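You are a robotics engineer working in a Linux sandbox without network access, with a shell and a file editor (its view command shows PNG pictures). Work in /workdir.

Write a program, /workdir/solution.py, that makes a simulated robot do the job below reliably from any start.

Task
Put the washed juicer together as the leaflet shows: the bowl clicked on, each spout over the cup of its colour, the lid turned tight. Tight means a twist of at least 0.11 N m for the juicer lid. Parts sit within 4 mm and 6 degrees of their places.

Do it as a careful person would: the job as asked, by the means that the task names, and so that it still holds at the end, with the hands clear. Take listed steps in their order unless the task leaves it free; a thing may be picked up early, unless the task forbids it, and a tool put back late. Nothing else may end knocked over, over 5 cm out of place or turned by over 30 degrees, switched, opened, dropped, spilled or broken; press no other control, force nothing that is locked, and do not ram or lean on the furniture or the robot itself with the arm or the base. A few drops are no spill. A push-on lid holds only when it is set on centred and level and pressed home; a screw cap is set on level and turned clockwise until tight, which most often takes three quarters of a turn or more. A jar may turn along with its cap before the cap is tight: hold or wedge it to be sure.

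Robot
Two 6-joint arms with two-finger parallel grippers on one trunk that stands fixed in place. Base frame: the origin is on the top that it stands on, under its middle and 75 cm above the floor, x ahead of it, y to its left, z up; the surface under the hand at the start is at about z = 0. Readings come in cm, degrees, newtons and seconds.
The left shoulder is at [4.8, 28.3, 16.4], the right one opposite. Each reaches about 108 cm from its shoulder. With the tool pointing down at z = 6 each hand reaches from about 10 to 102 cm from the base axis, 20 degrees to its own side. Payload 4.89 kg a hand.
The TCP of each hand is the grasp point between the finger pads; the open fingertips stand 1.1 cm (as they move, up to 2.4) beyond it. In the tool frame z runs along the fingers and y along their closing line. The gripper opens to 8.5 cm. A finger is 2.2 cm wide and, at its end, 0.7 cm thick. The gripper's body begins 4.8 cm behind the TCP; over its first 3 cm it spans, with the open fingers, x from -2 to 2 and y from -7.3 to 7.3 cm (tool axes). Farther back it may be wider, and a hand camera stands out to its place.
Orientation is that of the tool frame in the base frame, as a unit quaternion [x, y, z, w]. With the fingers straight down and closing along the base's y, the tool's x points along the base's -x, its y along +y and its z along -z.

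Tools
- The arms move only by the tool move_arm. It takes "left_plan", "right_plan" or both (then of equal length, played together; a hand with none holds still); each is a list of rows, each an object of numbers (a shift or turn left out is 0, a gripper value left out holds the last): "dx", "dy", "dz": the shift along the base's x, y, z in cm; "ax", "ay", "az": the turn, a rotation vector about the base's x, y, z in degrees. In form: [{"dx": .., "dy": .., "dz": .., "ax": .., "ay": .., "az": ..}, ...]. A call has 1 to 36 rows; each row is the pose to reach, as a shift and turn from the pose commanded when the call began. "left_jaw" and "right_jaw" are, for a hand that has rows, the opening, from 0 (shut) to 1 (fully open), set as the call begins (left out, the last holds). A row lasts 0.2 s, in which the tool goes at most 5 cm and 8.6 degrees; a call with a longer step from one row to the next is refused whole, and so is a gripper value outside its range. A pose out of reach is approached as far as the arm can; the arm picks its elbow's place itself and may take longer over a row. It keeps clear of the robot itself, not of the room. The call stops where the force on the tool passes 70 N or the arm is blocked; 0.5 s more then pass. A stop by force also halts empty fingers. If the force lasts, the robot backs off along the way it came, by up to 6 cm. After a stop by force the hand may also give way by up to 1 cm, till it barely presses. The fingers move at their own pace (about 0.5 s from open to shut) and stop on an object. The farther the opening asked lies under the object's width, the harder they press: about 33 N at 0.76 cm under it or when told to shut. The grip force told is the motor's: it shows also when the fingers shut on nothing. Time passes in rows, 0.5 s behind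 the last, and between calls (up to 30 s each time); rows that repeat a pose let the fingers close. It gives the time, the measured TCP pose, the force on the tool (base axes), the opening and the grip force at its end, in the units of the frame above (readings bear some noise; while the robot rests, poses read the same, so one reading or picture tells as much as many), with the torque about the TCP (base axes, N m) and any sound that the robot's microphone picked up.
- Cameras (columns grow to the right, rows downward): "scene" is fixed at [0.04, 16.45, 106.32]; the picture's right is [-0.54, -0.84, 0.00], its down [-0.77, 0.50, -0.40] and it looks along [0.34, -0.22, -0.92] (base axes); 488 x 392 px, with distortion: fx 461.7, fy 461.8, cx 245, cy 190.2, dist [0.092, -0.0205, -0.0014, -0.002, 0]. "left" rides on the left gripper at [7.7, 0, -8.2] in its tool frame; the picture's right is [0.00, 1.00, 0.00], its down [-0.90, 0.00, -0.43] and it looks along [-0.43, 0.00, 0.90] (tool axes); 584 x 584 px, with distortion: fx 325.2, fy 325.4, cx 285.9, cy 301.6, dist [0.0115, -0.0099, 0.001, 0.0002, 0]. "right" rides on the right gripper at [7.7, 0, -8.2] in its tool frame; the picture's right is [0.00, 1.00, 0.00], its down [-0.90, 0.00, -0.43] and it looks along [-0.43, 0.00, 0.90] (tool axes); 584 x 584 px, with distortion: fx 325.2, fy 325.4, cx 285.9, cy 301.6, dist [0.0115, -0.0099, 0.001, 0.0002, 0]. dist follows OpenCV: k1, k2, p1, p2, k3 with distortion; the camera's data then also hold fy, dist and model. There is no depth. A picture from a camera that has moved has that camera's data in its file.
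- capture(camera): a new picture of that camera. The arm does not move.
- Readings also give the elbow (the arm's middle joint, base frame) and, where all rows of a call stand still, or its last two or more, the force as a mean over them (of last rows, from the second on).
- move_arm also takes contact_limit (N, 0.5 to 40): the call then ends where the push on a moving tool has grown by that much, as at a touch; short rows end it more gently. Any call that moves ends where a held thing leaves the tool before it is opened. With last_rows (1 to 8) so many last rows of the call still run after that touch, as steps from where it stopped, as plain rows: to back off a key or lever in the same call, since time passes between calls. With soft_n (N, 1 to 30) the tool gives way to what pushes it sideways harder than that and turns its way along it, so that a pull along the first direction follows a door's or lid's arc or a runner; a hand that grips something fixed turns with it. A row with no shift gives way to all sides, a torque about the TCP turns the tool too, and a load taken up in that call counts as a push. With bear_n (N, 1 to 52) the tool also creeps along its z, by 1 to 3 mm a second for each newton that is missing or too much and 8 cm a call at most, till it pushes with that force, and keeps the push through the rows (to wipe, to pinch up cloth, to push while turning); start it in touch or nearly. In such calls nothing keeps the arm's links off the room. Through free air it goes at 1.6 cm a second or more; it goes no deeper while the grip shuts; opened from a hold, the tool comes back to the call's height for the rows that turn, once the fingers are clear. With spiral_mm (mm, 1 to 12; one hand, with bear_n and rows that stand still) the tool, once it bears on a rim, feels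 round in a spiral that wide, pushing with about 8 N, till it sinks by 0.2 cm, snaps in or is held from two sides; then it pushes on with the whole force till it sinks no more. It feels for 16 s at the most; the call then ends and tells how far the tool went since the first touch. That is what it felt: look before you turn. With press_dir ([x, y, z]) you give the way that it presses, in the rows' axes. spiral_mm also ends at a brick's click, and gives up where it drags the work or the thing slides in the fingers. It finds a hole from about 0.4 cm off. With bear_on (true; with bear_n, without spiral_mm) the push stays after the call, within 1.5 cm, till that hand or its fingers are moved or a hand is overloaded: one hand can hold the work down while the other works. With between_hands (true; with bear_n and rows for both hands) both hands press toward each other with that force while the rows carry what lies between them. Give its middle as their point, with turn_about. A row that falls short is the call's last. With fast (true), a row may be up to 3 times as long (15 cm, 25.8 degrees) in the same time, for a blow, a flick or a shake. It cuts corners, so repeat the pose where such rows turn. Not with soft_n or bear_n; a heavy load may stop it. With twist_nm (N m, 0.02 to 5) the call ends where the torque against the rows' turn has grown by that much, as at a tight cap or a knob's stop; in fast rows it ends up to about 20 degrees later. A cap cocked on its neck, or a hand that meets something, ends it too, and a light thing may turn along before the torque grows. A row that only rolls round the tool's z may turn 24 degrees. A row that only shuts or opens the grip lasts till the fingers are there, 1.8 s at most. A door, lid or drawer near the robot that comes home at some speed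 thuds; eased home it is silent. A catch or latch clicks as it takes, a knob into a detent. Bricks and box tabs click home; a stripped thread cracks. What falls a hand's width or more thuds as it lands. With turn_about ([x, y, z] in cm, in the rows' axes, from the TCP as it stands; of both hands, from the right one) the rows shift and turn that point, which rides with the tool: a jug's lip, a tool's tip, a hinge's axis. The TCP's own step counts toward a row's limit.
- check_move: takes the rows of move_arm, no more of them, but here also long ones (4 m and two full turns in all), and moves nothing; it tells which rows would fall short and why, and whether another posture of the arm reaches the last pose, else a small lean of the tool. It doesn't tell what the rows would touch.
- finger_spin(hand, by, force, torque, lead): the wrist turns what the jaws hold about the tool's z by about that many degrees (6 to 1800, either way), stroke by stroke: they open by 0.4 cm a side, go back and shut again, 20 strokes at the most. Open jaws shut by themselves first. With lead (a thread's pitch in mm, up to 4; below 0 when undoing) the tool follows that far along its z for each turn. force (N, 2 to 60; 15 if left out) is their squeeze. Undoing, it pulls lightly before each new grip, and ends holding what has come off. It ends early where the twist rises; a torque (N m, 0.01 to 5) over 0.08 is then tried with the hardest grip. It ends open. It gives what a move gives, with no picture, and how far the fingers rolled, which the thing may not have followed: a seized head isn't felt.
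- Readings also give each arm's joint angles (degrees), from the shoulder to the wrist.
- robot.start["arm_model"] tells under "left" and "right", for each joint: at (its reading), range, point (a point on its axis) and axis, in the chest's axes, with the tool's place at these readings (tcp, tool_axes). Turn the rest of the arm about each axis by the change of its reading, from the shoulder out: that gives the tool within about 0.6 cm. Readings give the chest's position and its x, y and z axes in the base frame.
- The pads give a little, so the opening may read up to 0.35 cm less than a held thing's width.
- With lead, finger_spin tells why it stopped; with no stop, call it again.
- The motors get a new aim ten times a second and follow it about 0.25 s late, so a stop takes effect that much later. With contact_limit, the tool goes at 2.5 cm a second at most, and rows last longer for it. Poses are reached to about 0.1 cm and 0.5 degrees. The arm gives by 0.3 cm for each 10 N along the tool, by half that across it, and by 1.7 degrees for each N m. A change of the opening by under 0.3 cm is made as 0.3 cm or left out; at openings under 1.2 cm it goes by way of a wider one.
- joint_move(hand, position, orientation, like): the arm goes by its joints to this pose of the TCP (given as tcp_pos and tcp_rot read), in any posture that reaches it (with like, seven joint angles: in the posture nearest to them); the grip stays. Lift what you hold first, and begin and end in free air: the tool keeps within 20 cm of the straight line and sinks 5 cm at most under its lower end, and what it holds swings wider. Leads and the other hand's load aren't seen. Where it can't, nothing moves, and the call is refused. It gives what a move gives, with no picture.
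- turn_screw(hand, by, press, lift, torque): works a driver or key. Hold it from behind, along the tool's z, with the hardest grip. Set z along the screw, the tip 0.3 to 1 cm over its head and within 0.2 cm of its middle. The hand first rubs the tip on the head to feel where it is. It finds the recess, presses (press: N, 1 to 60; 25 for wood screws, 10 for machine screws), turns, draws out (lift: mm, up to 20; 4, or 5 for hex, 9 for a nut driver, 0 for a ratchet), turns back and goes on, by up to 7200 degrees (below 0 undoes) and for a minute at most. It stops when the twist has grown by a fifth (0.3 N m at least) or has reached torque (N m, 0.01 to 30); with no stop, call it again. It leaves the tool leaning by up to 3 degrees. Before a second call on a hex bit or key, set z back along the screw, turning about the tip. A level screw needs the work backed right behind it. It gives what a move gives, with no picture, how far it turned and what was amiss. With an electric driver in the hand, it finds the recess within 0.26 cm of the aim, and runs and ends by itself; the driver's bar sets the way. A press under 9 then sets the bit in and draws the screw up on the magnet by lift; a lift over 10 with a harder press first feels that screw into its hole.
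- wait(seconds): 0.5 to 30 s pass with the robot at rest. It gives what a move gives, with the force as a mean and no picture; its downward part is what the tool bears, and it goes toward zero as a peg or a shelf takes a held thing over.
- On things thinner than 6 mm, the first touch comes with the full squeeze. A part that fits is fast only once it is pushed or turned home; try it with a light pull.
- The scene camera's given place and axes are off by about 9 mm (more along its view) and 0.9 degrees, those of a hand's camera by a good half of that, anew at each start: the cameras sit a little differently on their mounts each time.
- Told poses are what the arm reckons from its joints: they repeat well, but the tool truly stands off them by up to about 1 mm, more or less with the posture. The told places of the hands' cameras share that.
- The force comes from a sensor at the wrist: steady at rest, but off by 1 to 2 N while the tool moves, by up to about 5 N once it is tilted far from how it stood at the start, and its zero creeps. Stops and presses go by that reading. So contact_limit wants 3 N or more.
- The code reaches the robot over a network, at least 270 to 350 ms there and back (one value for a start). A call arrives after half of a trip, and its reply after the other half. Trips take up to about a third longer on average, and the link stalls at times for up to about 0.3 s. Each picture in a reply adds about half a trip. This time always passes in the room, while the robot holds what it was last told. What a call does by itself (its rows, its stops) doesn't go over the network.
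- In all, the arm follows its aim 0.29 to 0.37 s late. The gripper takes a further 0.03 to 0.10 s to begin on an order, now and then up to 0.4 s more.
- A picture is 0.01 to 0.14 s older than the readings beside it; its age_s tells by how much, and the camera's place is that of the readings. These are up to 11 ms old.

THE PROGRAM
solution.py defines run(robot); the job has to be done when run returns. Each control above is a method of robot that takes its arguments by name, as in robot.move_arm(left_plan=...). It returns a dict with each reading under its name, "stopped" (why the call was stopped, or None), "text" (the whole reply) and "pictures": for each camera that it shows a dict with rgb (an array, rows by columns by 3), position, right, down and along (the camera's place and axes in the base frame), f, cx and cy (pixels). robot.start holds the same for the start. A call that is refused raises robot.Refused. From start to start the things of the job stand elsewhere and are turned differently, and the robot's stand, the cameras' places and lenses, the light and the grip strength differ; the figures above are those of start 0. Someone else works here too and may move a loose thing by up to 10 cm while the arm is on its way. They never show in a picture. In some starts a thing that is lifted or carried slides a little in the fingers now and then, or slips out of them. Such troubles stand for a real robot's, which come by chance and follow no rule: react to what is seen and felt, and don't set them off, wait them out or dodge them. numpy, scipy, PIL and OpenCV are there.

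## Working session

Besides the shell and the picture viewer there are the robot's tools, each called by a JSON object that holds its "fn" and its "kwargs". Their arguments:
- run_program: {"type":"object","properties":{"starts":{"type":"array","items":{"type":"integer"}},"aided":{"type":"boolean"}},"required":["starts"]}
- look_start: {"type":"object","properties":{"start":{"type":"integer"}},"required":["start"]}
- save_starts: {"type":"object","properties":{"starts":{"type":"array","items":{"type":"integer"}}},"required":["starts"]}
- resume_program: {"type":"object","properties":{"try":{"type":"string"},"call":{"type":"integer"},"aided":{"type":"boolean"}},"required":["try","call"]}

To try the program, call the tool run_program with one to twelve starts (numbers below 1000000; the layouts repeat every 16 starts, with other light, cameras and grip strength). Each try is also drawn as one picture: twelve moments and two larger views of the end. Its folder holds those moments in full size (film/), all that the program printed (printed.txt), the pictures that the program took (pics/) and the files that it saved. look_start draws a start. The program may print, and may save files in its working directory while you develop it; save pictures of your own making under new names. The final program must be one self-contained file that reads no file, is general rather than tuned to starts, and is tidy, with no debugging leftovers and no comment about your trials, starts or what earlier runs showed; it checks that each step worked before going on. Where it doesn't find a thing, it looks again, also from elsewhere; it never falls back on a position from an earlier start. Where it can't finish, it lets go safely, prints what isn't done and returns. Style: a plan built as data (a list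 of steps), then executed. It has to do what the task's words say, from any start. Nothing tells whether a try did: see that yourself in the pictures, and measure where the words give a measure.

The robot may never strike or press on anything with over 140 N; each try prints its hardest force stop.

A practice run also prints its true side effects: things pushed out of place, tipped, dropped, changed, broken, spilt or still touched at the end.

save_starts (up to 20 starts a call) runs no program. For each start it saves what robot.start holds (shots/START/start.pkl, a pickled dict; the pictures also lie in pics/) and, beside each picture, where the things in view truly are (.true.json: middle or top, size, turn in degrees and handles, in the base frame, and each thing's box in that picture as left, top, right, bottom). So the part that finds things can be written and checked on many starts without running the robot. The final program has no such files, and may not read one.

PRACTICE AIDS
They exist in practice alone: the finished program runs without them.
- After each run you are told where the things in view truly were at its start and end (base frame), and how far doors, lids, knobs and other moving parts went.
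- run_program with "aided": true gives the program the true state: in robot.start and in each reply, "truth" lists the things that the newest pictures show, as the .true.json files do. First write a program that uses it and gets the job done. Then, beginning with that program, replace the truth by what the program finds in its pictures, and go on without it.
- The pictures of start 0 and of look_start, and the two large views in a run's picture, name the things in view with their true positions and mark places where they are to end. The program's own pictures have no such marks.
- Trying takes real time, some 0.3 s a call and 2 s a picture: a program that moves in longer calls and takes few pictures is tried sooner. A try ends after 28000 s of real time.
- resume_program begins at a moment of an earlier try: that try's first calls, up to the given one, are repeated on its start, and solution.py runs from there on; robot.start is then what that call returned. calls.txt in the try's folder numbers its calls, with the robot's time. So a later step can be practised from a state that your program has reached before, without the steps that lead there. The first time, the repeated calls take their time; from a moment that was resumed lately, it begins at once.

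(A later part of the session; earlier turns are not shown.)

```bash
cd /workdir; sed -n 800,1183p solution.py
```

```text
        return arm.look()

    # ---- finding things

    def learn_base(self, side):
        """Finds the juicer's base, and with it how this hand's camera truly sits."""
        arm = self.arms[side]
        for x, y in ((35, 4 + 5 * arm.sign), (45, 4), (32, 22), (32, -14)):
            guess = find_base(self.look_from(arm, pose(x, y, 33)))
            if guess is not None:
                ring = ((0, 32, 3, -12), (-75, 26, 3, 0), (0, 18, 4, 0), (75, 26, 3, 0), (0, 32, 3, 12))
                views = [self.look_from(arm, pose(*guess[:2, 3], z, yaw * arm.sign) @ pose(ahead, aside * arm.sign))
                         for yaw, z, ahead, aside in ring]
                base = calibrate(views, guess)
                if base is not None:
                    self.base[arm] = base
                    return
        raise Trouble('the base was not found')

    def compare_bases(self):
        """Has both hands look for the base anew unless they agree on where its rings are."""
        left, right = self.base.values()
        if max(apart(left @ pose(x), right @ pose(x)) for x in (-RING_X, RING_X)) > 0.6:
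            for side in self.arms:
                self.learn_base(side)
            raise Trouble('the hands found the base at different places')

    def survey(self, side, spots=NEAR_SPOTS, lost=None):
        """Looks over one side of the table from these spots (ahead, aside) and notes the parts that stand there.

        A part that is lost may also lean near where the latest trouble came up.
        """
        arm = self.arms[side]
        views = [self.look_from(arm, pose(x, y * arm.sign, 33)) for x, y in spots]
        taken = self.juicer(arm)
        hits = [(self.scores[part], T, part) for part, T in self.loose.items()]
        hits += [(*hit, part) for part in PARTS if part not in self.fitted for hit in standing(views, part, taken)]
        if lost and self.mishap:
            hits += [(*hit, lost) for hit in leaning(views, lost, taken, self.mishap[1][:2, 3])]
        known, self.loose = self.loose, {}
        for score, T, part in sorted(hits, key=lambda hit: -hit[0]):
            vacant = not any(overlap((part.shape, T), body) for body in taken)
            if score >= part.plain and part not in self.loose and vacant:
                if part.keyed and T is not known.get(part):
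                    T = spouts_aligned(views, T, range(0, 360, 2))
                self.loose[part], self.scores[part] = T, score
                taken.append((part.shape, T))

    def search(self, part):
        """Looks for a part, first where the latest trouble came up, then all over the table."""
        rounds = [(side, spots) for spots in (NEAR_SPOTS, FAR_SPOTS) for side in self.arms]
        if self.mishap:
            arm, hand = self.mishap
            x, y = np.clip(hand[0, 3] + 3, 31, 46), min(hand[1, 3] * arm.sign, 33)
            rounds.insert(0, (arm.side, ((x, y - 7), (x + 5, y), (x, y + 7))))
        for side, spots in rounds:
            self.survey(side, spots, part)
            if part in self.loose:
                return
        raise Trouble(f'the {part.name} was not found')

    def confirm(self, arm, part):
        """Looks at a loose part from close by. Returns its pose."""
        view, others, before = arm.look(), self.bodies(arm, but=part), self.loose.pop(part)
        free = LEANING if tilt_of(before) > 3 else UPRIGHT
        T = fit([view], part.shape, settle([view], part.shape, [before], (3, 3, 0.2), others), free, others)[0]
        score = likeness(view, part.shape, T, others)[0]
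        if score < 0.4:
            raise Trouble(f'the {part.name} is not where it was')
        self.loose[part] = T
        return T

    def expect_juicer(self, arm, view, load):
        """Makes sure that the view shows the juicer at its place, as far as the (shape, pose) load doesn't hide it."""
        base = self.base[arm]
        score, share = likeness(view, Assembly(self.juicer(arm), base), base, [load])
        if score < 0.3 and share > 0.2:
            raise Trouble('the juicer is not where it was')

    def follow_juicer(self):
        """Looks whether the juicer has been moved, and if so notes its new place."""
        arm = self.nearest_arm()
        base = self.base[arm]
        view = self.look_from(arm, pose(base[0, 3] + 3, base[1, 3], self.top() + 16))
        centred = {part: pose(part.x, 0, T[2, 3]) for part, T in self.fitted.items()}
        others = [(part.shape, T) for part, T in self.loose.items()]
        moved_to = relocate(view, Assembly(juicer_bodies(base, centred), base), base, others)
        if moved_to is not base:
            self.base = {each: moved_to @ inverse(base) @ old for each, old in self.base.items()}
            self.fitted = centred

    # ---- choosing a grip

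    def awkwardness(self, arm, part, at, grip):
        """What speaks against this grip on the part at this pose; infinite where it is ruled out."""
        hand = at @ grip
        points = moved(hand, hand_points(part.opening))
        around = [(shape, T) for shape, T in self.bodies(arm, but=part) if apart(T, at) > 2]
        room = min(shape.room(moved(inverse(T), points)) for shape, T in around)
        over_spout = part.keyed and abs(grip[1, 3]) < 0.55 * part.wall
        least = min(room, arm.shoulder_room(hand, around + part.bodies(at)), points[:, 2].min() - 0.3)
        if least < 0.2 or abs(yaw_of(hand)) > 120 or over_spout:
            return np.inf
        snags = sum(apart(hand, snag) < 3 and np.trace(hand[:3, :3].T @ snag[:3, :3]) > 2.7 for snag in self.snags)
        return (3 * max(1.5 - room, 0)
                + 4 * max(1 - arm.shoulder_room(hand, part.bodies(shifted(at, z=16))), 0)
                + 0.4 * max(25 - np.linalg.norm(arm.wrist(hand)), 0)
                + 2 * (part.keyed and not shows_spout(inverse(grip)))
                + 5 * snags + 0.15 * apart(hand, self.base[arm]) + abs(yaw_of(hand)) / 60 + tilt_of(hand) / 10)

    def in_reach(self, arm, part, hand):
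        """Whether the arm can come down to this pose with some room to spare."""
        self.make_room(arm)
        inward = arm.column - hand[:2, 3]
        high = shifted(hand, z=self.top() + 4 + part.shape.height - hand[2, 3])
        return arm.reaches([high, shifted(hand, z=4), hand, shifted(hand, *0.7 * inward / np.linalg.norm(inward))],
                           part.opening)

    def choose_grip(self, part):
        """The best arm and grip for the part, and by how much it is to be turned about its axis at its place."""
        options, reached = [], {}
        yaws = np.arange(0, 360, 15)
        for arm in self.arms.values():
            ends = self.loose[part], self.place(arm, part)
            if arm.sign * ends[0][1, 3] < -8:
                continue
            for lean, side in product(range(0, part.lean + 1, 10), (-1, 1) if part.wall else (0,)):
                costs = [[self.awkwardness(arm, part, at, part.grip(yaw, lean, side)) for yaw in yaws] for at in ends]
                options += [(costs[0][i] + costs[1][j], arm, lean, side, yaws[i], yaws[j])
                            for i, j in product(range(len(yaws)), repeat=2) if i == j or not part.keyed]
        for cost, arm, lean, side, *pair in sorted(options, key=lambda option: option[0]):
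            if cost == np.inf or len(reached) > 80:
                break
            for end, (at, yaw) in enumerate(zip((self.loose[part], self.place(arm, part)), pair)):
                key = arm, lean, side, end, yaw
                if key not in reached:
                    reached[key] = self.in_reach(arm, part, at @ part.grip(yaw, lean, side))
                if not reached[key]:
                    break
            else:
                return arm, part.grip(pair[0], lean, side), pair[1] - pair[0]
        raise Trouble(f'the {part.name} is out of reach')

    # ---- carrying

    def take(self, arm, part, grip):
        """Picks the part up, and lifts it gently until it is clear of its neighbours."""
        above, near = (pose(z=part.depth + gap) @ grip for gap in (2, 0.5))
        self.travel(arm, self.loose[part] @ above, jaw=part.opening)
        T = self.confirm(arm, part)
        hand = T @ grip
        arm.go(T @ above)
        if arm.go(T @ near, hand, step=0.4, contact_limit=5):
            self.snags.append(hand)
            raise Trouble(f'the fingers met something on the way down to the {part.name}')
        if np.linalg.norm((self.confirm(arm, part) @ grip - hand)[:3, 3]) > 0.35:
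            raise Trouble(f'the {part.name} has shifted')
        self.load = arm, part, T, grip
        del self.loose[part]
        arm.shut(part.width)
        if not arm.holds(part.width):
            raise Trouble(f'the fingers missed the {part.name}')
        if arm.go(shifted(hand, z=8), step=0.5, contact_limit=15):
            raise Trouble(f'the {part.name} did not come up')
        if slide(arm.look(), part, arm.pose @ inverse(grip)) > 0.8:
            raise Trouble(f'the {part.name} slips in the fingers')

    def set_down(self, arm, part, grip, turn):
        """Lowers the held part onto its place."""
        def hand(held, foot):
            place = self.place(arm, part)
            return pose(*place[:2, 3], foot, yaw_of(place) + turn) @ inverse(held)

        taken = inverse(grip)
        rest, hover, hang = part.z + part.proud, part.mouth + 1.2, hand(taken, 0)[2, 3]
        # The lid is let go just short of its thread: forced onto it, it would unclick the bowl.
        lowest = rest + (0.35 if part.screwed else -0.5)
        for offset in ((0, 0), (0.2, 0), (-0.2, 0), (0, 0.2), (0, -0.2)):
            # One look beside the juicer and one over it, so that only the part is the same in both.
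            high = hand(taken, self.top() + 2.5)
            goal, views = shifted(high, *6 * heading(yaw_of(high))), []
            for _ in range(2):
                views.append(self.look_from(arm, goal, hang))
                held = in_hand(views, part, taken)
                self.expect_juicer(arm, views[-1], (part.shape, views[-1].hand @ held))
                goal = hand(held, hover)
            held = shifted(held, *offset)
            arm.go(hand(held, hover))
            arm.tare()
            stopped = (arm.go(hand(held, hover), hand(held, rest + 0.7), step=0.25, contact_limit=4)
                       or arm.go(hand(held, lowest), step=0.12, contact_limit=4))
            gap = (arm.pose @ held)[2, 3] - rest
            if (stopped or part.screwed) and gap < part.slack or arm.width < 0.05:
                return
        raise Trouble(f'the {part.name} does not go onto its place')

    def put_back(self):
        """Puts a held part back where it was taken, and frees the fingers."""
        if self.load:
            arm, part, T, grip = self.load
            hand = T @ grip
            if arm.width > 0.05:
                if apart(arm.pose, hand) > 1:
                    self.travel(arm, shifted(hand, z=3), hang=10)
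                arm.go(hand, step=0.5, contact_limit=4)
            arm.set_jaw(part.opening)
            self.load = None
            if apart(T, self.place(arm, part)) < 2:  # on the juicer, where no search of the table would find it
                self.loose[part] = T

    def inspect(self, arm, part, z):
        """Looks at the part from above. Returns its pose, and whether it sits level at its place with its foot at z."""
        place, others, yaw = self.place(arm, part), self.juicer(arm, but=part), yaw_of(arm.pose)
        height = max(self.top(), z + part.shape.height) + 5.5
        views = []
        for aside in (0, 5 * arm.sign):
            arm.go(shifted(arm.pose, z=height - arm.pose[2, 3]), pose(*place[:2, 3], height, yaw) @ pose(4, aside))
            views.append(arm.look())
            T = fit(views, part.shape, shifted(place, z=z - place[2, 3]), others=others)[0]
            rivals = turned(T, leans=(-8, 0, 8), rolls=(-8, 0, 8))
            T, score = reconsider(views, part.shape, T, rivals, (1.2, 1.2, 1.2), LEANING, others)
            if part.keyed:
                T = spouts_aligned(views, T, range(-20, 21, 2))
            own = inverse(self.base[arm]) @ T
            askew = max(tilt_of(own), abs(yaw_of(own)) * part.keyed)
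            if score > 0.35 and np.linalg.norm(own[:3, 3] - (part.x, 0, z)) < 0.35 and askew < 4:
                return T, True
        if score < 0.35:
            raise Trouble(f'the {part.name} is not seen at its place')
        return T, False

    def check(self, arm, part, z, fast=True):
        """Notes the part as fitted if it sits well with its foot at z and is fast; else as loose, to be set on anew."""
        self.fitted.pop(part, None)
        T, seated = self.inspect(arm, part, z)
        if not (seated and fast):
            self.loose[part], self.scores[part] = T, part.plain
            raise Trouble(f'the {part.name} is not home')
        self.fitted[part] = inverse(self.base[arm]) @ T

    # ---- turning the lid

    def regrip(self, arm, part):
        """Takes hold of the lid where it sits. Returns the lid's pose in the hand."""
        grip = part.grip(115, 0, 0)
        hand = pose(*(self.base[arm] @ self.fitted[part])[:3, 3]) @ grip
        self.travel(arm, shifted(hand, z=2.5), jaw=part.opening)
        arm.tare()
        if arm.go(hand, step=0.4, contact_limit=5):
            raise Trouble(f'the fingers met something on the way down to the {part.name}')
        # A side load unclicks the bowl, so the fingers shut by degrees and the hand gives way to what it feels.
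        for gap in (0.85, 0.5, 0.18, -0.14):
            arm.set_jaw(part.width + gap)
            arm.play([shifted(arm.pose, *0.018 * arm.wrench[:2])] * 2)
        arm.set_jaw(0)
        if not arm.holds(part.width):
            raise Trouble(f'the fingers missed the {part.name}')
        return inverse(grip)

    def stroke(self, arm, held):
        """Turns the gripped lid clockwise as far as the wrist goes. Returns whether it became tight."""
        axis = pose(*moved(held, np.array([0, 0, LID.height]))[:2])

        def turn(angle, **options):
            give = 0.012 * arm.wrench[:2]
            poses = [shifted(arm.pose @ axis @ pose(yaw=-angle * share) @ inverse(axis), *give * share)
                     for share in (0.25, 0.5, 0.75, 1)]
            return arm.play(poses, bear_n=6, **options)['stopped']

        turn(0)
        snug, firm = False, 0
        for _ in range(80):
            if yaw_of(arm.pose) < -105 or not self.clicked():
                break
            stopped = turn(3) if snug else turn(20, twist_nm=0.06)
            twist = arm.wrench[5]
            firm = firm + 1 if twist > 0.15 else 0
            if snug and twist > 0.3 or firm == 8:
                return True
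            snug = stopped or twist > 0.06
        return False

    # ---- the steps

    def put(self, part):
        """Fetches the part and sets it on its place."""
        if part not in self.loose:
            self.search(part)
        arm, grip, turn = self.choose_grip(part)
        self.take(arm, part, grip)
        self.set_down(arm, part, grip, turn)
        self.load = None
        arm.set_jaw(part.opening)
        self.check(arm, part, part.z + part.proud)

    def click(self, part):
        """Presses the bowl home by its floor, a fingertip on either side of the drive shaft."""
        if part not in self.fitted:
            self.put(part)
        arm = self.nearest_arm()
        T = self.base[arm] @ self.fitted[part]
        floor = pose(*T[:2, 3], T[2, 3] + 1.4 + fingertip(2.2), yaw_of(arm.pose))
        self.travel(arm, shifted(floor, z=7), jaw=2.2)
        if not arm.go(shifted(floor, z=1), step=0.5, contact_limit=5):
            for force in (22, 32, 42):
                if not self.clicked():
                    arm.play([arm.pose] * 8, bear_n=force)
        self.check(arm, part, part.z, fast=self.clicked())

    def tighten(self, part):
        """Turns the lid clockwise until it is tight."""
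        if not self.clicked():
            raise Trouble('the bowl has come unclicked')
        if part not in self.fitted:
            self.put(part)
        arm = self.nearest_arm()
        try:
            tight = self.stroke(arm, self.regrip(arm, part))
        finally:
            arm.set_jaw(part.opening)
        if not tight:
            self.check(arm, part, part.z + part.proud / 2)
            raise Trouble('the lid is not tight yet')
        self.fitted[part][2, 3] = part.z
        if not self.inspect(arm, part, part.z)[1]:
            raise Trouble('the lid is not home')

    def recover(self):
        """After trouble: empties the hands and has a new look at the juicer."""
        arm = max(self.arms.values(), key=lambda arm: apart(arm.pose, arm.park))
        self.mishap = arm, arm.pose
        self.put_back()
        if len(self.base) == len(self.arms):
            self.follow_juicer()

    def clear_hands(self):
        for arm in self.arms.values():
            self.travel(arm, arm.park)


PLAN = [
    ('find the base with the left hand', Job.learn_base, 'left'),
    ('look over the left side', Job.survey, 'left'),
    ('find the base with the right hand', Job.learn_base, 'right'),
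    ('look over the right side', Job.survey, 'right'),
    ('make sure where the base stands', Job.compare_bases),
    ('stand the pulp cup in the grey ring', Job.put, PULP_CUP),
    ('stand the juice cup in the orange ring', Job.put, JUICE_CUP),
    ('hang the sieve in the juice cup', Job.put, JUICE_SIEVE),
    ('set the bowl on the base, each spout over its cup', Job.put, JUICING_BOWL),
    ('click the bowl on', Job.click, JUICING_BOWL),
    ('set the strainer basket in the bowl', Job.put, BASKET),
    ('set the auger on the shaft', Job.put, JUICER_AUGER),
    ('set the lid on the bowl', Job.put, JUICER_LID),
    ('turn the lid tight', Job.tighten, JUICER_LID),
    ('set the hopper on the lid', Job.put, JUICER_HOPPER),
    ('set the pusher in the chute', Job.put, JUICER_PUSHER),
    ('take the hands clear', Job.clear_hands),
]
ATTEMPTS = 8


def attempt(robot, action, *arguments):
    """Runs an action. Returns whether it went well."""
    try:
        action(*arguments)
    except (Trouble, robot.Refused) as trouble:
        print(f'Trouble: {trouble}.')
        return False
    return True


def run(robot):
    job = Job(robot)
    for index, (_, action, *arguments) in enumerate(PLAN):
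        for _ in range(ATTEMPTS):
            if attempt(robot, action, job, *arguments):
                break
            attempt(robot, job.recover)
        else:
            attempt(robot, job.clear_hands)
            print('Not done: ' + '; '.join(step[0] for step in PLAN[index:-1]) + '.')
            return
    print('The juicer is put together.' if job.clicked() else 'Not done: the bowl has come unclicked.')
```

```bash
cd /workdir; dmesg 2>/dev/null | tail -20; cat dev/mock.py | head -60; (/usr/bin/time -v timeout 500 python3 dev/mock.py 3) 2>&1 | grep -E "Maximum resident|Elapsed|juicer|Trouble|Not done"
```

```text
"""Crude stand-in robot (edge drawings, no physics) for catching coding mistakes."""
import sys,pickle,json,glob,time,os,importlib.util
import numpy as np,cv2
from scipy.spatial.transform import Rotation
spec=importlib.util.spec_from_file_location('sol','/workdir/solution.py'); S=importlib.util.module_from_spec(spec); spec.loader.exec_module(S)
from types import SimpleNamespace
pose,moved,inverse=S.pose,S.moved,S.inverse
NAMES=dict(zip(['pulp cup','juice cup','juice sieve','juicing bowl','strainer basket','auger','juicer lid','hopper','pusher'],S.PARTS))
class Mock:
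    class Refused(Exception): pass
    def __init__(s,i,events=None):
        st=pickle.load(open(f'/workdir/shots/{i}/start.pkl','rb')); s.st=st; T={}; s.events=events; s.n=0
        for f in glob.glob(f'/workdir/shots/{i}/pics/*.true.json'):
            for t in json.load(open(f))['things']: T[t['name']]=t
        tp=lambda t:pose(*t['centre'][:2],t['foot_top_z'][0],t['yaw'])
        s.base=tp(T['juicer base']); s.P={p:tp(T[n]) for n,p in NAMES.items() if n in T}
        s.H={h:pose(*st[h+'_tcp_pos']) for h in('left','right')}; s.w={h:8.5 for h in s.H}; s.held={}; s.t=0; s.turn=0; s.tq=0; s.snapped=False
        s.start={**st,**s.read(),'pictures':{h:s.capture(h)['pictures'][h] for h in s.H}}
    def read(s,stopped=None):
        r={'stopped':stopped,'text':'','clock':s.t}
        for h,H in s.H.items():
            r.update({h+'_tcp_pos':H[:3,3].round(2).tolist(),h+'_tcp_rot':Rotation.from_matrix(H[:3,:3]*(-1,1,-1)).as_quat().tolist(),h+'_gripper_width':s.w[h],h+'_force':[0,0,0],h+'_torque':[0,0,s.tq],h+'_grip_force':0})
        return r
    def rest(s,p,T):
        if S.apart(T,s.base@pose(p.x))<.5: return p.z+(0 if p.keyed and s.snapped or p.name=='lid' and s.turn>100 else p.proud)
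        return .4
    def check_move(s,**k):
        h='left' if 'left_plan' in k else 'right'; s.t+=.35
        for r in k[h+'_plan']:
            H=S.nudged(s.H[h],[r[a] for a in('dx','dy','dz','ax','ay','az')])
            if np.linalg.norm(moved(H,np.array([0,0,24.2]))[:2]-(6,42 if h=='left' else -42))<21: return {'text':'short'}
        return {'every row is in reach':'','text':'ok'}
    def move_arm(s,**k):
        h='left' if 'left_plan' in k else 'right'; rows=k[h+'_plan']; assert 1<=len(rows)<=36; H0=s.H[h]; stopped=None; extra={}; s.n+=1
        if h+'_jaw' in k:
            w=k[h+'_jaw']*8.5; assert 0<=w<=8.5
            if h in s.held and w>s.w[h]:
                p,_=s.held.pop(h); s.P[p]=pose(*s.P[p][:2,3],s.rest(p,s.P[p]),S.yaw_of(s.P[p])); s.tq=0
            if h not in s.held:
                s.w[h]=w
                for p,T in s.P.items():
                    tip=moved(inverse(T)@H0,np.array([0,0,-S.fingertip(p.width)]))
                    if w<p.width and abs(np.hypot(*tip[:2])-p.wall)<.8 and 0<p.shape.height-tip[2]<p.depth+.5: s.held[h]=p,inverse(H0)@T; s.w[h]=p.width
        prev=H0
        for r in rows:
            H=S.nudged(H0,[r[a] for a in('dx','dy','dz','ax','ay','az')]); s.t+=.2
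            ang=np.degrees(Rotation.from_matrix(H[:3,:3]@prev[:3,:3].T).magnitude())
            assert np.linalg.norm(H[:3,3]-prev[:3,3])<=5 and ang<=8.6
            if h in s.held:
                p,G=s.held[h]; T=H@G; z=s.rest(p,T)
                if p.name=='lid' and 'bear_n' in k:
                    s.turn+=ang; s.tq=0 if s.turn<int(os.environ.get("TU",163)) else .2 if s.turn<int(os.environ.get("TU",163))+17 else .5
                    if s.tq>k.get('twist_nm',9): stopped='twist'
                elif T[2,3]<z-.05: H=S.shifted(H,z=z-T[2,3]); stopped='force'
                s.P[p]=H@G
            s.H[h]=prev=H
            if stopped: break
        if k.get('bear_n',0)>20 and not s.snapped: s.snapped=True; extra={'heard':'snap'}; s.P[S.JUICING_BOWL][2,3]=8
        s.t+=.85
        if s.events: stopped=s.events(s,h) or stopped
```

```bash
cd /workdir; cat > /tmp/memtest.py <<'E'
import resource,runpy,sys,time
t=time.time()
sys.argv=['mock.py','3']
try: runpy.run_path('dev/mock.py',run_name='__main__')
finally: print('maxrss MB',resource.getrusage(resource.RUSAGE_SELF).ru_maxrss/1024,'time',time.time()-t)
E
timeout 550 python3 /tmp/memtest.py 2>&1 | tail -5; ps aux --sort=-rss | head -5
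```

```text
   auger [-3.000e-02 -4.000e-02  9.400e+00  8.904e+01  0.000e+00  0.000e+00]
   lid [ 4.000e-02 -7.000e-02  1.470e+01 -9.207e+01  0.000e+00  0.000e+00]
   hopper [ 0.   -0.05 20.9  38.05  0.    0.  ]
   pusher [-3.000e-02 -5.000e-02  1.745e+01  8.904e+01  0.000e+00  0.000e+00]
maxrss MB 325.375 time 28.167311429977417
USER       PID %CPU %MEM    VSZ   RSS TTY      STAT START   TIME COMMAND
root         1  0.3  0.3  65976 13652 ?        S<Ll Dec25   3:38 /process_api --firecracker-init --addr 0.0.0.0:2024 --max-ws-buffer-size 32768 --block-local-connections --log-vsock-port 5002 --control-vsock-port 5001 --listen-vsock-port 2024 --tcp-readiness-only --auth-required
agent      444  0.0  0.1   6008  5028 ?        Ss   Dec25   0:00 bash /dev/fd/3
agent    10009  0.0  0.1   7112  4220 ?        R    00:58   0:00 ps aux --sort=-rss
```

{"fn": "run_program", "kwargs": {"starts": [128,129,131,132,133,134,135,136,137,138,139,140], "aided": false}}

```text
start 128: the program ran to its end; ended at 538 s after 281 calls; force stops 0; side effects: none; picture: runs/033_start128/film.png
truly, at the start (base frame, cm): juicer base middle [33.4, -3.9, 5.5], turned 9.0 degrees; juice cup middle [26.4, -24.6, 3.4], turned 61.0 degrees; pulp cup middle [45.8, -39.1, 3.4], turned -90.0 degrees; juice sieve middle [36.6, -37.6, 1.4], turned -90.0 degrees; hopper middle [30.3, 32.1, 2.1], turned -15.0 degrees; strainer basket middle [24.3, -38.7, 4.1], turned 40.0 degrees; auger middle [32.4, 20.7, 4.1], turned -93.0 degrees; pusher middle [23.4, 22.5, 4.4], turned -93.0 degrees; juicing bowl middle [43.7, 27.6, 4.2], turned -93.0 degrees; juicer lid middle [43.1, -24.8, 4.2], turned -90.0 degrees; juicer leaflet middle [61.8, -29.7, 13.3], turned -90.0 degrees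; square bowl middle [54.1, 52.7, 17.1], turned -78.0 degrees; square bowl middle [62.8, 35.2, 2.2], turned -113.0 degrees; wire rack middle [59.2, 59.9, 8.6], turned -90.0 degrees; blue tray middle [34.8, -30.6, 0.6], turned -90.0 degrees; teal tray middle [35.2, 28.0, 0.6], turned -93.0 degrees
truly, at the end (base frame, cm): juicer base middle [33.5, -3.9, 5.5], turned 9.0 degrees; juice cup middle [43.1, -2.4, 3.7], turned 55.0 degrees; pulp cup middle [23.8, -5.5, 3.7], turned -95.0 degrees; juice sieve middle [43.1, -2.3, 6.8], turned -96.0 degrees; hopper middle [33.4, -3.9, 22.5], turned -21.0 degrees; pusher middle [33.4, -3.9, 21.4], turned -98.0 degrees; juicing bowl middle [33.5, -3.9, 11.8], turned 9.0 degrees; juicer lid middle [33.5, -3.9, 18.5], turned 84.0 degrees; blue tray middle [34.8, -30.6, 0.6], turned -90.0 degrees; teal tray middle [35.2, 28.0, 0.6], turned -93.0 degrees; wire rack middle [59.2, 59.9, 8.6], turned -90.0 degrees; juicer leaflet middle [61.8, -29.7, 13.3], turned -90.0 degrees
The juicer is put together.

start 129: the program ran to its end; ended at 532 s after 280 calls; force stops 0; side effects: none; picture: runs/033_start129/film.png
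truly, at the start (base frame, cm): juicer base middle [38.1, 1.5, 5.5], turned -161.0 degrees; juice cup middle [31.2, -25.1, 3.4], turned 98.0 degrees; pulp cup middle [45.8, -39.1, 3.4], turned -90.0 degrees; juice sieve middle [36.0, -39.7, 1.4], turned 135.0 degrees; hopper middle [23.0, 32.9, 2.1], turned 70.0 degrees; strainer basket middle [25.4, -37.4, 4.1], turned -90.0 degrees; auger middle [32.3, 19.9, 4.1], turned -90.0 degrees; pusher middle [23.3, 21.4, 4.4], turned -90.0 degrees; juicing bowl middle [45.3, 30.6, 4.2], turned 75.0 degrees; juicer lid middle [43.1, -24.8, 4.2], turned -90.0 degrees; square bowl middle [54.0, 52.4, 17.1], turned -80.0 degrees; wire rack middle [59.3, 59.4, 8.6], turned -92.0 degrees; square bowl middle [53.9, 65.4, 17.2], turned -98.0 degrees; square bowl middle [63.4, 64.8, 17.1], turned -83.0 degrees; square bowl middle [63.5, 35.0, 2.2], turned -72.0 degrees; juicer leaflet middle [61.6, -32.2, 13.3], turned -91.0 degrees
truly, at the end (base frame, cm): juicer base middle [38.1, 1.5, 5.5], turned -161.0 degrees; juice cup middle [28.9, -1.5, 3.7], turned 101.0 degrees; pulp cup middle [47.4, 4.7, 3.7], turned -86.0 degrees; juice sieve middle [28.8, -1.5, 6.8], turned 139.0 degrees; hopper middle [38.1, 1.6, 22.5], turned 43.0 degrees; pusher middle [38.1, 1.6, 21.4], turned -86.0 degrees; juicing bowl middle [38.1, 1.5, 11.8], turned -161.0 degrees; juicer lid middle [38.1, 1.5, 18.5], turned 94.0 degrees; square bowl middle [54.0, 52.4, 17.1], turned -80.0 degrees; blue tray middle [34.8, -30.6, 0.6], turned -90.0 degrees; teal tray middle [34.8, 27.4, 0.6], turned -90.0 degrees; wire rack middle [59.3, 59.4, 8.6], turned -92.0 degrees; juicer leaflet middle [61.6, -32.2, 13.3], turned -91.0 degrees
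The juicer is put together.

start 131: the program ran to its end; ended at 544 s after 291 calls; force stops 0; side effects: none; picture: runs/033_start131/film.png
truly, at the start (base frame, cm): juicer base middle [39.5, -0.6, 5.5], turned -180.0 degrees; juice cup middle [29.6, -22.3, 3.4], turned 51.0 degrees; pulp cup middle [45.4, -39.4, 3.4], turned -92.0 degrees; juice sieve middle [36.3, -37.7, 1.4], turned -92.0 degrees; hopper middle [22.2, 35.2, 2.1], turned -82.0 degrees; strainer basket middle [25.4, -35.8, 4.1], turned 84.0 degrees; auger middle [31.7, 20.3, 4.1], turned -91.0 degrees; pusher middle [22.8, 22.0, 4.4], turned -91.0 degrees; juicing bowl middle [42.8, 27.6, 4.2], turned -91.0 degrees; juicer lid middle [43.2, -25.1, 4.2], turned -92.0 degrees; square bowl middle [52.8, 53.1, 17.1], turned -81.0 degrees; square bowl middle [62.5, 65.3, 17.1], turned -85.0 degrees; wire rack middle [58.3, 60.0, 8.6], turned -93.0 degrees; square bowl middle [53.1, 66.2, 17.2], turned -99.0 degrees; square bowl middle [61.2, 31.5, 2.2], turned -100.0 degrees; juicer leaflet middle [61.8, -31.6, 13.3], turned -90.0 degrees
truly, at the end (base frame, cm): juicer base middle [39.5, -0.6, 5.5], turned -180.0 degrees; juice cup middle [29.7, -0.6, 3.7], turned 51.0 degrees; pulp cup middle [49.3, -0.6, 3.7], turned -92.0 degrees; juice sieve middle [29.7, -0.5, 6.8], turned -91.0 degrees; hopper middle [39.5, -0.6, 22.5], turned -84.0 degrees; pusher middle [39.5, -0.6, 21.4], turned -91.0 degrees; juicing bowl middle [39.4, -0.6, 11.8], turned -180.0 degrees; juicer lid middle [39.5, -0.6, 18.5], turned 88.0 degrees; square bowl middle [52.8, 53.1, 17.1], turned -81.0 degrees; blue tray middle [34.7, -30.6, 0.6], turned -92.0 degrees; teal tray middle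 [34.3, 27.8, 0.6], turned -91.0 degrees; wire rack middle [58.3, 60.0, 8.6], turned -93.0 degrees; juicer leaflet middle [61.8, -31.6, 13.3], turned -90.0 degrees; square bowl middle [62.5, 65.3, 17.1], turned -85.0 degrees
The juicer is put together.

start 132: the program ran to its end; ended at 571 s after 295 calls; force stops 0; side effects: none; picture: runs/033_start132/film.png
truly, at the start (base frame, cm): juicer base middle [42.5, -2.9, 5.5], turned -11.0 degrees; juice cup middle [31.6, -25.2, 3.4], turned 79.0 degrees; pulp cup middle [45.1, -44.1, 3.4], turned -92.0 degrees; juice sieve middle [36.4, -41.3, 1.4], turned -26.0 degrees; hopper middle [27.1, 32.0, 2.1], turned -113.0 degrees; strainer basket middle [24.8, -41.8, 4.1], turned -92.0 degrees; auger middle [32.3, 14.9, 4.1], turned -90.0 degrees; pusher middle [23.3, 16.4, 4.4], turned -90.0 degrees; juicing bowl middle [43.3, 22.4, 4.2], turned -90.0 degrees; juicer lid middle [42.8, -29.7, 4.2], turned -92.0 degrees; square bowl middle [53.3, 46.7, 17.1], turned -79.0 degrees; wire rack middle [58.6, 53.8, 8.6], turned -91.0 degrees; square bowl middle [62.6, 59.2, 17.1], turned -83.0 degrees; square bowl middle [53.1, 59.7, 17.2], turned -97.0 degrees; square bowl middle [62.1, 26.3, 2.2], turned -108.0 degrees; juicer leaflet middle [61.8, -36.6, 13.3], turned -90.0 degrees
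truly, at the end (base frame, cm): juicer base middle [42.5, -2.9, 5.5], turned -11.0 degrees; juice cup middle [52.1, -4.6, 3.7], turned 84.0 degrees; pulp cup middle [33.0, -1.0, 3.7], turned -88.0 degrees; juice sieve middle [52.1, -4.6, 6.8], turned -22.0 degrees; hopper middle [42.5, -2.8, 22.5], turned -98.0 degrees; pusher middle [42.6, -2.8, 21.4], turned -85.0 degrees; juicing bowl middle [42.6, -2.9, 11.8], turned -10.0 degrees; juicer lid middle [42.5, -2.9, 18.5], turned 93.0 degrees; square bowl middle [53.3, 46.7, 17.1], turned -79.0 degrees; square bowl middle [53.1, 59.7, 17.2], turned -97.0 degrees; blue tray middle [34.4, -35.3, 0.6], turned -92.0 degrees; wire rack middle [58.6, 53.8, 8.6], turned -91.0 degrees; square bowl middle [62.6, 59.2, 17.1], turned -83.0 degrees; juicer leaflet middle [61.8, -36.6, 13.3], turned -90.0 degrees; teal tray middle [34.8, 22.4, 0.6], turned -90.0 degrees
Trouble: the hopper is not where it was.
The juicer is put together.

start 133: the program ran to its end; ended at 525 s after 288 calls; force stops 0; side effects: none; picture: runs/033_start133/film.png
truly, at the start (base frame, cm): juicer base middle [27.7, 8.9, 5.5], turned 177.0 degrees; juice cup middle [19.3, -3.7, 3.0], turned 175.0 degrees; pulp cup middle [41.4, -26.8, 3.4], turned -116.0 degrees; juice sieve middle [31.6, -27.6, 1.4], turned -90.0 degrees; hopper middle [24.7, 44.3, 2.1], turned 1.0 degrees; strainer basket middle [20.4, -27.4, 4.1], turned -90.0 degrees; auger middle [27.3, 29.9, 4.1], turned -90.0 degrees; pusher middle [18.3, 31.4, 4.4], turned -90.0 degrees; juicing bowl middle [38.3, 37.3, 4.2], turned -90.0 degrees; juicer lid middle [38.1, -14.8, 4.2], turned -90.0 degrees; square bowl middle [47.6, 61.9, 17.1], turned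 -79.0 degrees; wire rack middle [52.8, 69.0, 8.6], turned -91.0 degrees; square bowl middle [47.4, 74.9, 17.2], turned -97.0 degrees; square bowl middle [57.4, 39.4, 2.2], turned -114.0 degrees; square bowl middle [56.9, 74.3, 17.1], turned -83.0 degrees; teal tray middle [29.8, 37.4, 0.6], turned -90.0 degrees
truly, at the end (base frame, cm): juicer base middle [27.7, 8.9, 5.5], turned 177.0 degrees; juice cup middle [18.0, 9.6, 3.7], turned 170.0 degrees; pulp cup middle [37.5, 8.3, 3.7], turned -120.0 degrees; juice sieve middle [18.0, 9.6, 6.8], turned -93.0 degrees; hopper middle [27.8, 8.9, 22.5], turned -6.0 degrees; pusher middle [27.8, 8.9, 21.4], turned -63.0 degrees; juicing bowl middle [27.7, 8.9, 11.8], turned 176.0 degrees; juicer lid middle [27.7, 8.9, 18.5], turned 86.0 degrees; teal tray middle [29.8, 37.4, 0.6], turned -90.0 degrees; juicer leaflet middle [56.6, -22.3, 13.3], turned -90.0 degrees; blue tray middle [29.8, -20.6, 0.6], turned -90.0 degrees; wire rack middle [52.8, 69.0, 8.6], turned -91.0 degrees; square bowl middle [57.4, 39.4, 2.2], turned -114.0 degrees
The juicer is put together.

start 134: the program ran to its end; ended at 896 s after 368 calls; force stops 0; side effects: none; picture: runs/033_start134/film.png
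truly, at the start (base frame, cm): juicer base middle [38.2, 12.3, 5.5], turned 162.0 degrees; juice cup middle [26.9, -3.5, 3.0], turned 74.0 degrees; pulp cup middle [40.8, -29.1, 3.4], turned -90.0 degrees; juice sieve middle [32.6, -28.4, 1.4], turned 77.0 degrees; hopper middle [22.5, 46.2, 2.1], turned 76.0 degrees; strainer basket middle [20.4, -27.4, 4.1], turned -90.0 degrees; auger middle [27.3, 29.9, 4.1], turned -90.0 degrees; pusher middle [18.3, 31.4, 4.4], turned -90.0 degrees; juicing bowl middle [39.2, 44.5, 4.2], turned -10.0 degrees; juicer lid middle [38.1, -14.8, 4.2], turned -90.0 degrees; teal tray middle [29.8, 37.4, 0.6], turned -90.0 degrees; square bowl middle [49.7, 62.7, 17.1], turned -78.0 degrees; juicer leaflet middle [56.8, -21.6, 13.3], turned -90.0 degrees; blue tray middle [29.8, -20.6, 0.6], turned -90.0 degrees; square bowl middle [58.6, 44.2, 2.2], turned -107.0 degrees
truly, at the end (base frame, cm): juicer base middle [38.2, 12.3, 5.5], turned 162.0 degrees; juice cup middle [26.9, -3.5, 3.0], turned 74.0 degrees; pulp cup middle [47.6, 9.4, 3.7], turned -52.0 degrees; juice sieve middle [32.6, -28.4, 1.4], turned 76.0 degrees; hopper middle [22.5, 46.2, 2.1], turned 76.0 degrees; strainer basket middle [20.4, -27.4, 4.1], turned -90.0 degrees; auger middle [27.3, 29.9, 4.1], turned -90.0 degrees; juicing bowl middle [39.2, 44.5, 4.2], turned -10.0 degrees; juicer lid middle [38.1, -14.8, 4.2], turned -90.0 degrees; square bowl middle [49.7, 62.7, 17.1], turned -78.0 degrees; teal tray middle [29.8, 37.4, 0.6], turned -90.0 degrees; juicer leaflet middle [56.8, -21.6, 13.3], turned -90.0 degrees; blue tray middle [29.8, -20.6, 0.6], turned -90.0 degrees; square bowl middle [58.6, 44.2, 2.2], turned -107.0 degrees; wire rack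 middle [54.8, 69.9, 8.6], turned -90.0 degrees
Trouble: the right hand was stopped on its way.
Trouble: the pulp cup was not found.
Trouble: the pulp cup was not found.
Trouble: the pulp cup was not found.
Trouble: the pulp cup was not found.
Trouble: the pulp cup was not found.
Trouble: the pulp cup was not found.
Trouble: the pulp cup was not found.
Not done: stand the pulp cup in the grey ring; stand the juice cup in the orange ring; hang the sieve in the juice cup; set the bowl on the base, each spout over its cup; click the bowl on; set the strainer basket in the bowl; set the auger on the shaft; set the lid on the bowl; turn the lid tight; set the hopper on the lid; set the pusher in the chute.

start 135: the program ran to its end; ended at 543 s after 293 calls; force stops 0; side effects: none; picture: runs/033_start135/film.png
truly, at the start (base frame, cm): juicer base middle [33.7, 3.5, 5.5], turned -159.0 degrees; juice cup middle [29.9, -18.6, 3.4], turned -53.0 degrees; pulp cup middle [45.8, -34.1, 3.4], turned -90.0 degrees; juice sieve middle [36.6, -32.6, 1.4], turned -90.0 degrees; hopper middle [25.8, 39.2, 2.1], turned -90.0 degrees; strainer basket middle [25.4, -32.4, 4.1], turned -90.0 degrees; auger middle [32.3, 24.9, 4.1], turned -90.0 degrees; pusher middle [23.3, 26.4, 4.4], turned -90.0 degrees; juicing bowl middle [43.3, 32.3, 4.2], turned -90.0 degrees; juicer lid middle [43.1, -19.8, 4.2], turned -90.0 degrees; square bowl middle [52.8, 58.4, 17.1], turned -79.0 degrees; juicer leaflet middle [61.5, -30.0, 13.3], turned -90.0 degrees; square bowl middle [52.5, 71.4, 17.2], turned -97.0 degrees; wire rack middle [58.0, 65.5, 8.6], turned -91.0 degrees; square bowl middle [62.0, 70.9, 17.1], turned -82.0 degrees; square bowl middle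 [63.9, 40.2, 2.2], turned -109.0 degrees
truly, at the end (base frame, cm): juicer base middle [33.7, 3.5, 5.5], turned -159.0 degrees; pulp cup middle [42.8, 7.1, 3.7], turned -84.0 degrees; juice sieve middle [24.5, 0.0, 6.8], turned -96.0 degrees; hopper middle [33.7, 3.6, 22.5], turned -128.0 degrees; pusher middle [33.8, 3.6, 21.4], turned -77.0 degrees; juicing bowl middle [33.7, 3.5, 11.8], turned -159.0 degrees; juicer lid middle [33.7, 3.5, 18.5], turned 96.0 degrees; square bowl middle [52.8, 58.4, 17.1], turned -79.0 degrees; teal tray middle [34.8, 32.4, 0.6], turned -90.0 degrees; blue tray middle [34.8, -25.6, 0.6], turned -90.0 degrees; square bowl middle [52.5, 71.4, 17.2], turned -97.0 degrees; juicer leaflet middle [61.5, -30.0, 13.3], turned -90.0 degrees; wire rack middle [58.0, 65.5, 8.6], turned -91.0 degrees
Trouble: the strainer basket is not where it was.
The juicer is put together.

start 136: the program ran to its end; ended at 546 s after 289 calls; force stops 0; side effects: none; picture: runs/033_start136/film.png
truly, at the start (base frame, cm): juicer base middle [39.5, -6.2, 5.5], turned -93.0 degrees; juice cup middle [28.5, -30.3, 3.4], turned 126.0 degrees; pulp cup middle [45.8, -44.1, 3.4], turned -90.0 degrees; juice sieve middle [36.6, -42.6, 1.4], turned -90.0 degrees; strainer basket middle [25.4, -42.4, 4.1], turned -90.0 degrees; auger middle [32.3, 14.9, 4.1], turned -90.0 degrees; juicing bowl middle [45.4, 22.3, 4.2], turned 100.0 degrees; juicer lid middle [43.1, -29.8, 4.2], turned -90.0 degrees; juicer leaflet middle [61.8, -36.6, 13.3], turned -90.0 degrees; square bowl middle [53.6, 47.2, 17.1], turned -75.0 degrees; square bowl middle [62.0, 60.3, 17.1], turned -78.0 degrees; wire rack middle [58.3, 54.7, 8.6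], turned -87.0 degrees; square bowl middle [52.5, 60.2, 17.2], turned -93.0 degrees; square bowl middle [62.7, 28.2, 2.2], turned -129.0 degrees; blue tray middle [34.8, -35.6, 0.6], turned -90.0 degrees
truly, at the end (base frame, cm): juicer base middle [39.5, -6.2, 5.5], turned -93.0 degrees; juice cup middle [38.9, -16.1, 3.7], turned -162.0 degrees; pulp cup middle [40.1, 3.5, 3.7], turned -18.0 degrees; juice sieve middle [38.9, -16.1, 6.8], turned -33.0 degrees; hopper middle [39.5, -6.1, 22.5], turned -73.0 degrees; pusher middle [39.5, -6.3, 21.4], turned -93.0 degrees; juicing bowl middle [39.5, -6.2, 11.8], turned -94.0 degrees; juicer lid middle [39.5, -6.2, 18.5], turned 86.0 degrees; blue tray middle [34.8, -35.6, 0.6], turned -90.0 degrees; wire rack middle [58.3, 54.7, 8.6], turned -87.0 degrees; juicer leaflet middle [61.8, -36.6, 13.3], turned -90.0 degrees; teal tray middle [34.8, 22.4, 0.6], turned -90.0 degrees
Trouble: the pulp cup is not where it was.
The juicer is put together.

start 137: the program ran to its end; ended at 545 s after 279 calls; force stops 0; side effects: none; picture: runs/033_start137/film.png
truly, at the start (base frame, cm): juicer base middle [38.3, 3.3, 5.5], turned 90.0 degrees; juice cup middle [31.2, -18.1, 3.4], turned 95.0 degrees; pulp cup middle [47.1, -32.1, 3.4], turned 86.0 degrees; juice sieve middle [36.4, -32.4, 1.4], turned -91.0 degrees; hopper middle [25.7, 38.7, 2.1], turned -85.0 degrees; strainer basket middle [23.9, -28.3, 4.1], turned -80.0 degrees; auger middle [33.3, 25.0, 4.1], turned -85.0 degrees; pusher middle [24.2, 25.7, 4.4], turned -85.0 degrees; juicing bowl middle [46.3, 39.4, 4.2], turned 3.0 degrees; juicer lid middle [43.2, -19.8, 4.2], turned -91.0 degrees; square bowl middle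 [54.6, 58.2, 17.1], turned -78.0 degrees; wire rack middle [59.6, 65.4, 8.6], turned -90.0 degrees; square bowl middle [54.1, 71.2, 17.2], turned -96.0 degrees; square bowl middle [63.7, 40.3, 2.2], turned -84.0 degrees; teal tray middle [35.2, 32.7, 0.6], turned -85.0 degrees; juicer leaflet middle [61.8, -26.6, 13.3], turned -90.0 degrees
truly, at the end (base frame, cm): juicer base middle [38.3, 3.3, 5.5], turned 90.0 degrees; juice cup middle [38.4, 13.0, 3.7], turned 170.0 degrees; pulp cup middle [38.2, -6.5, 3.7], turned 161.0 degrees; juice sieve middle [38.4, 13.0, 6.8], turned -32.0 degrees; hopper middle [38.2, 3.3, 22.5], turned -133.0 degrees; pusher middle [38.3, 3.3, 21.4], turned -86.0 degrees; juicing bowl middle [38.3, 3.3, 11.8], turned 89.0 degrees; juicer lid middle [38.3, 3.3, 18.5], turned 89.0 degrees; teal tray middle [35.2, 32.7, 0.6], turned -85.0 degrees; blue tray middle [34.8, -25.4, 0.6], turned -91.0 degrees; juicer leaflet middle [61.8, -26.6, 13.3], turned -90.0 degrees; wire rack middle [59.6, 65.4, 8.6], turned -90.0 degrees
The juicer is put together.

start 138: the program ran to its end; ended at 619 s after 335 calls; force stops 0; side effects: none; picture: runs/033_start138/film.png
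truly, at the start (base frame, cm): juicer base middle [32.0, 14.0, 5.5], turned -10.0 degrees; juice cup middle [27.9, -12.6, 3.4], turned 112.0 degrees; pulp cup middle [45.7, -30.3, 3.4], turned -90.0 degrees; juice sieve middle [36.5, -28.8, 1.4], turned -90.0 degrees; hopper middle [22.7, 42.3, 2.1], turned 115.0 degrees; strainer basket middle [25.3, -28.7, 4.1], turned -90.0 degrees; auger middle [32.3, 29.9, 4.1], turned -90.0 degrees; juicing bowl middle [43.3, 37.4, 4.2], turned -90.0 degrees; juicer lid middle [42.9, -16.0, 4.2], turned -90.0 degrees; square bowl middle [54.5, 62.0, 17.1], turned -78.0 degrees; square bowl middle [54.0, 75.1, 17.2], turned -96.0 degrees; wire rack middle [59.5, 69.3, 8.6], turned -90.0 degrees; square bowl middle [63.5, 74.7, 17.1], turned -81.0 degrees; juicer leaflet middle [61.9, -23.5, 13.3], turned -90.0 degrees; square bowl middle [64.0, 39.6, 2.2], turned -89.0 degrees; teal tray middle [34.8, 37.4, 0.6], turned -90.0 degrees
truly, at the end (base frame, cm): juicer base middle [32.0, 14.1, 5.5], turned -10.0 degrees; pulp cup middle [22.3, 16.0, 3.7], turned -84.0 degrees; juice sieve middle [41.6, 12.3, 6.8], turned -84.0 degrees; hopper middle [32.1, 14.1, 22.5], turned 108.0 degrees; pusher middle [32.0, 14.1, 21.4], turned -85.0 degrees; juicing bowl middle [32.0, 14.0, 11.8], turned -10.0 degrees; juicer lid middle [32.0, 14.1, 18.5], turned 95.0 degrees; teal tray middle [34.8, 37.4, 0.6], turned -90.0 degrees; blue tray middle [34.7, -21.8, 0.6], turned -90.0 degrees; juicer leaflet middle [61.9, -23.5, 13.3], turned -90.0 degrees
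Trouble: the strainer basket is not where it was.
Trouble: the hopper slips in the fingers.
The juicer is put together.

start 139: the program ran to its end; ended at 542 s after 280 calls; force stops 0; side effects: none; picture: runs/033_start139/film.png
truly, at the start (base frame, cm): juicer base middle [35.2, -5.9, 5.5], turned -20.0 degrees; juice cup middle [31.4, -26.9, 3.4], turned 33.0 degrees; pulp cup middle [45.8, -44.1, 3.4], turned -90.0 degrees; juice sieve middle [36.6, -42.6, 1.4], turned -90.0 degrees; hopper middle [30.0, 28.2, 2.1], turned 46.0 degrees; strainer basket middle [24.7, -38.6, 4.1], turned -1.0 degrees; auger middle [31.4, 15.5, 4.1], turned -94.0 degrees; juicing bowl middle [43.5, 23.4, 4.2], turned 90.0 degrees; juicer lid middle [43.1, -29.8, 4.2], turned -90.0 degrees; square bowl middle [61.9, 26.5, 2.2], turned -100.0 degrees; juicer leaflet middle [61.8, -36.6, 13.3], turned -90.0 degrees; teal tray middle [34.4, 22.8, 0.6], turned -94.0 degrees; wire rack middle [52.5, 55.5, 8.6], turned -90.0 degrees; blue tray middle [34.8, -35.6, 0.6], turned -90.0 degrees; square bowl middle [56.5, 61.0, 17.1], turned -81.0 degrees
truly, at the end (base frame, cm): juicer base middle [35.2, -5.9, 5.5], turned -20.0 degrees; juice cup middle [44.4, -9.5, 3.7], turned 27.0 degrees; pulp cup middle [26.0, -2.5, 3.7], turned -96.0 degrees; juice sieve middle [44.4, -9.5, 6.8], turned -96.0 degrees; hopper middle [35.2, -5.9, 22.5], turned 40.0 degrees; pusher middle [35.2, -5.9, 21.4], turned -99.0 degrees; juicing bowl middle [35.2, -5.9, 11.8], turned -20.0 degrees; juicer lid middle [35.2, -5.9, 18.5], turned 84.0 degrees; square bowl middle [47.4, 48.3, 17.1], turned -78.0 degrees; square bowl middle [47.0, 61.4, 17.2], turned -96.0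 degrees; wire rack middle [52.5, 55.5, 8.6], turned -90.0 degrees; square bowl middle [56.5, 61.0, 17.1], turned -81.0 degrees; blue tray middle [34.8, -35.6, 0.6], turned -90.0 degrees; juicer leaflet middle [61.8, -36.6, 13.3], turned -90.0 degrees; teal tray middle [34.4, 22.8, 0.6], turned -94.0 degrees
The juicer is put together.

start 140: the program ran to its end; ended at 569 s after 318 calls; force stops 0; side effects: none; picture: runs/033_start140/film.png
truly, at the start (base frame, cm): juicer base middle [31.2, 7.7, 5.5], turned -5.0 degrees; juice cup middle [19.2, -20.1, 3.4], turned 137.0 degrees; pulp cup middle [40.5, -34.0, 3.4], turned -90.0 degrees; juice sieve middle [31.3, -32.4, 1.4], turned -90.0 degrees; hopper middle [25.2, 40.7, 2.1], turned -67.0 degrees; strainer basket middle [18.4, -30.9, 4.1], turned 87.0 degrees; auger middle [27.3, 24.9, 4.1], turned -90.0 degrees; pusher middle [18.3, 26.4, 4.4], turned -90.0 degrees; juicing bowl middle [38.3, 32.3, 4.2], turned -90.0 degrees; juicer lid middle [36.3, -20.3, 4.2], turned -90.0 degrees; square bowl middle [48.9, 56.8, 17.1], turned -80.0 degrees; wire rack middle [54.2, 63.8, 8.6], turned -92.0 degrees; square bowl middle [48.8, 69.8, 17.2], turned -98.0 degrees; square bowl middle [58.3, 69.2, 17.1], turned -83.0 degrees; square bowl middle [58.8, 39.3, 2.2], turned -71.0 degrees; teal tray middle [29.8, 32.4, 0.6], turned -90.0 degrees
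truly, at the end (base frame, cm): juicer base middle [31.2, 7.7, 5.5], turned -5.0 degrees; pulp cup middle [21.4, 8.7, 3.7], turned -96.0 degrees; juice sieve middle [41.0, 6.9, 6.8], turned -96.0 degrees; hopper middle [31.2, 7.8, 22.5], turned -132.0 degrees; pusher middle [31.2, 7.9, 21.4], turned -65.0 degrees; juicing bowl middle [31.2, 7.7, 11.8], turned -6.0 degrees; juicer lid middle [31.2, 7.7, 18.5], turned 80.0 degrees; square bowl middle [48.9, 56.8, 17.1], turned -80.0 degrees; teal tray middle [29.8, 32.4, 0.6], turned -90.0 degrees; juicer leaflet middle [56.8, -26.6, 13.3], turned -90.0 degrees; wire rack middle [54.2, 63.8, 8.6], turned -92.0 degrees; blue tray middle [29.5, -25.4, 0.6], turned -90.0 degrees; square bowl middle [58.3, 69.2, 17.1], turned -83.0 degrees; square bowl middle [58.8, 39.3, 2.2], turned -71.0 degrees
Trouble: the left hand was stopped on its way.
The juicer is put together.
```

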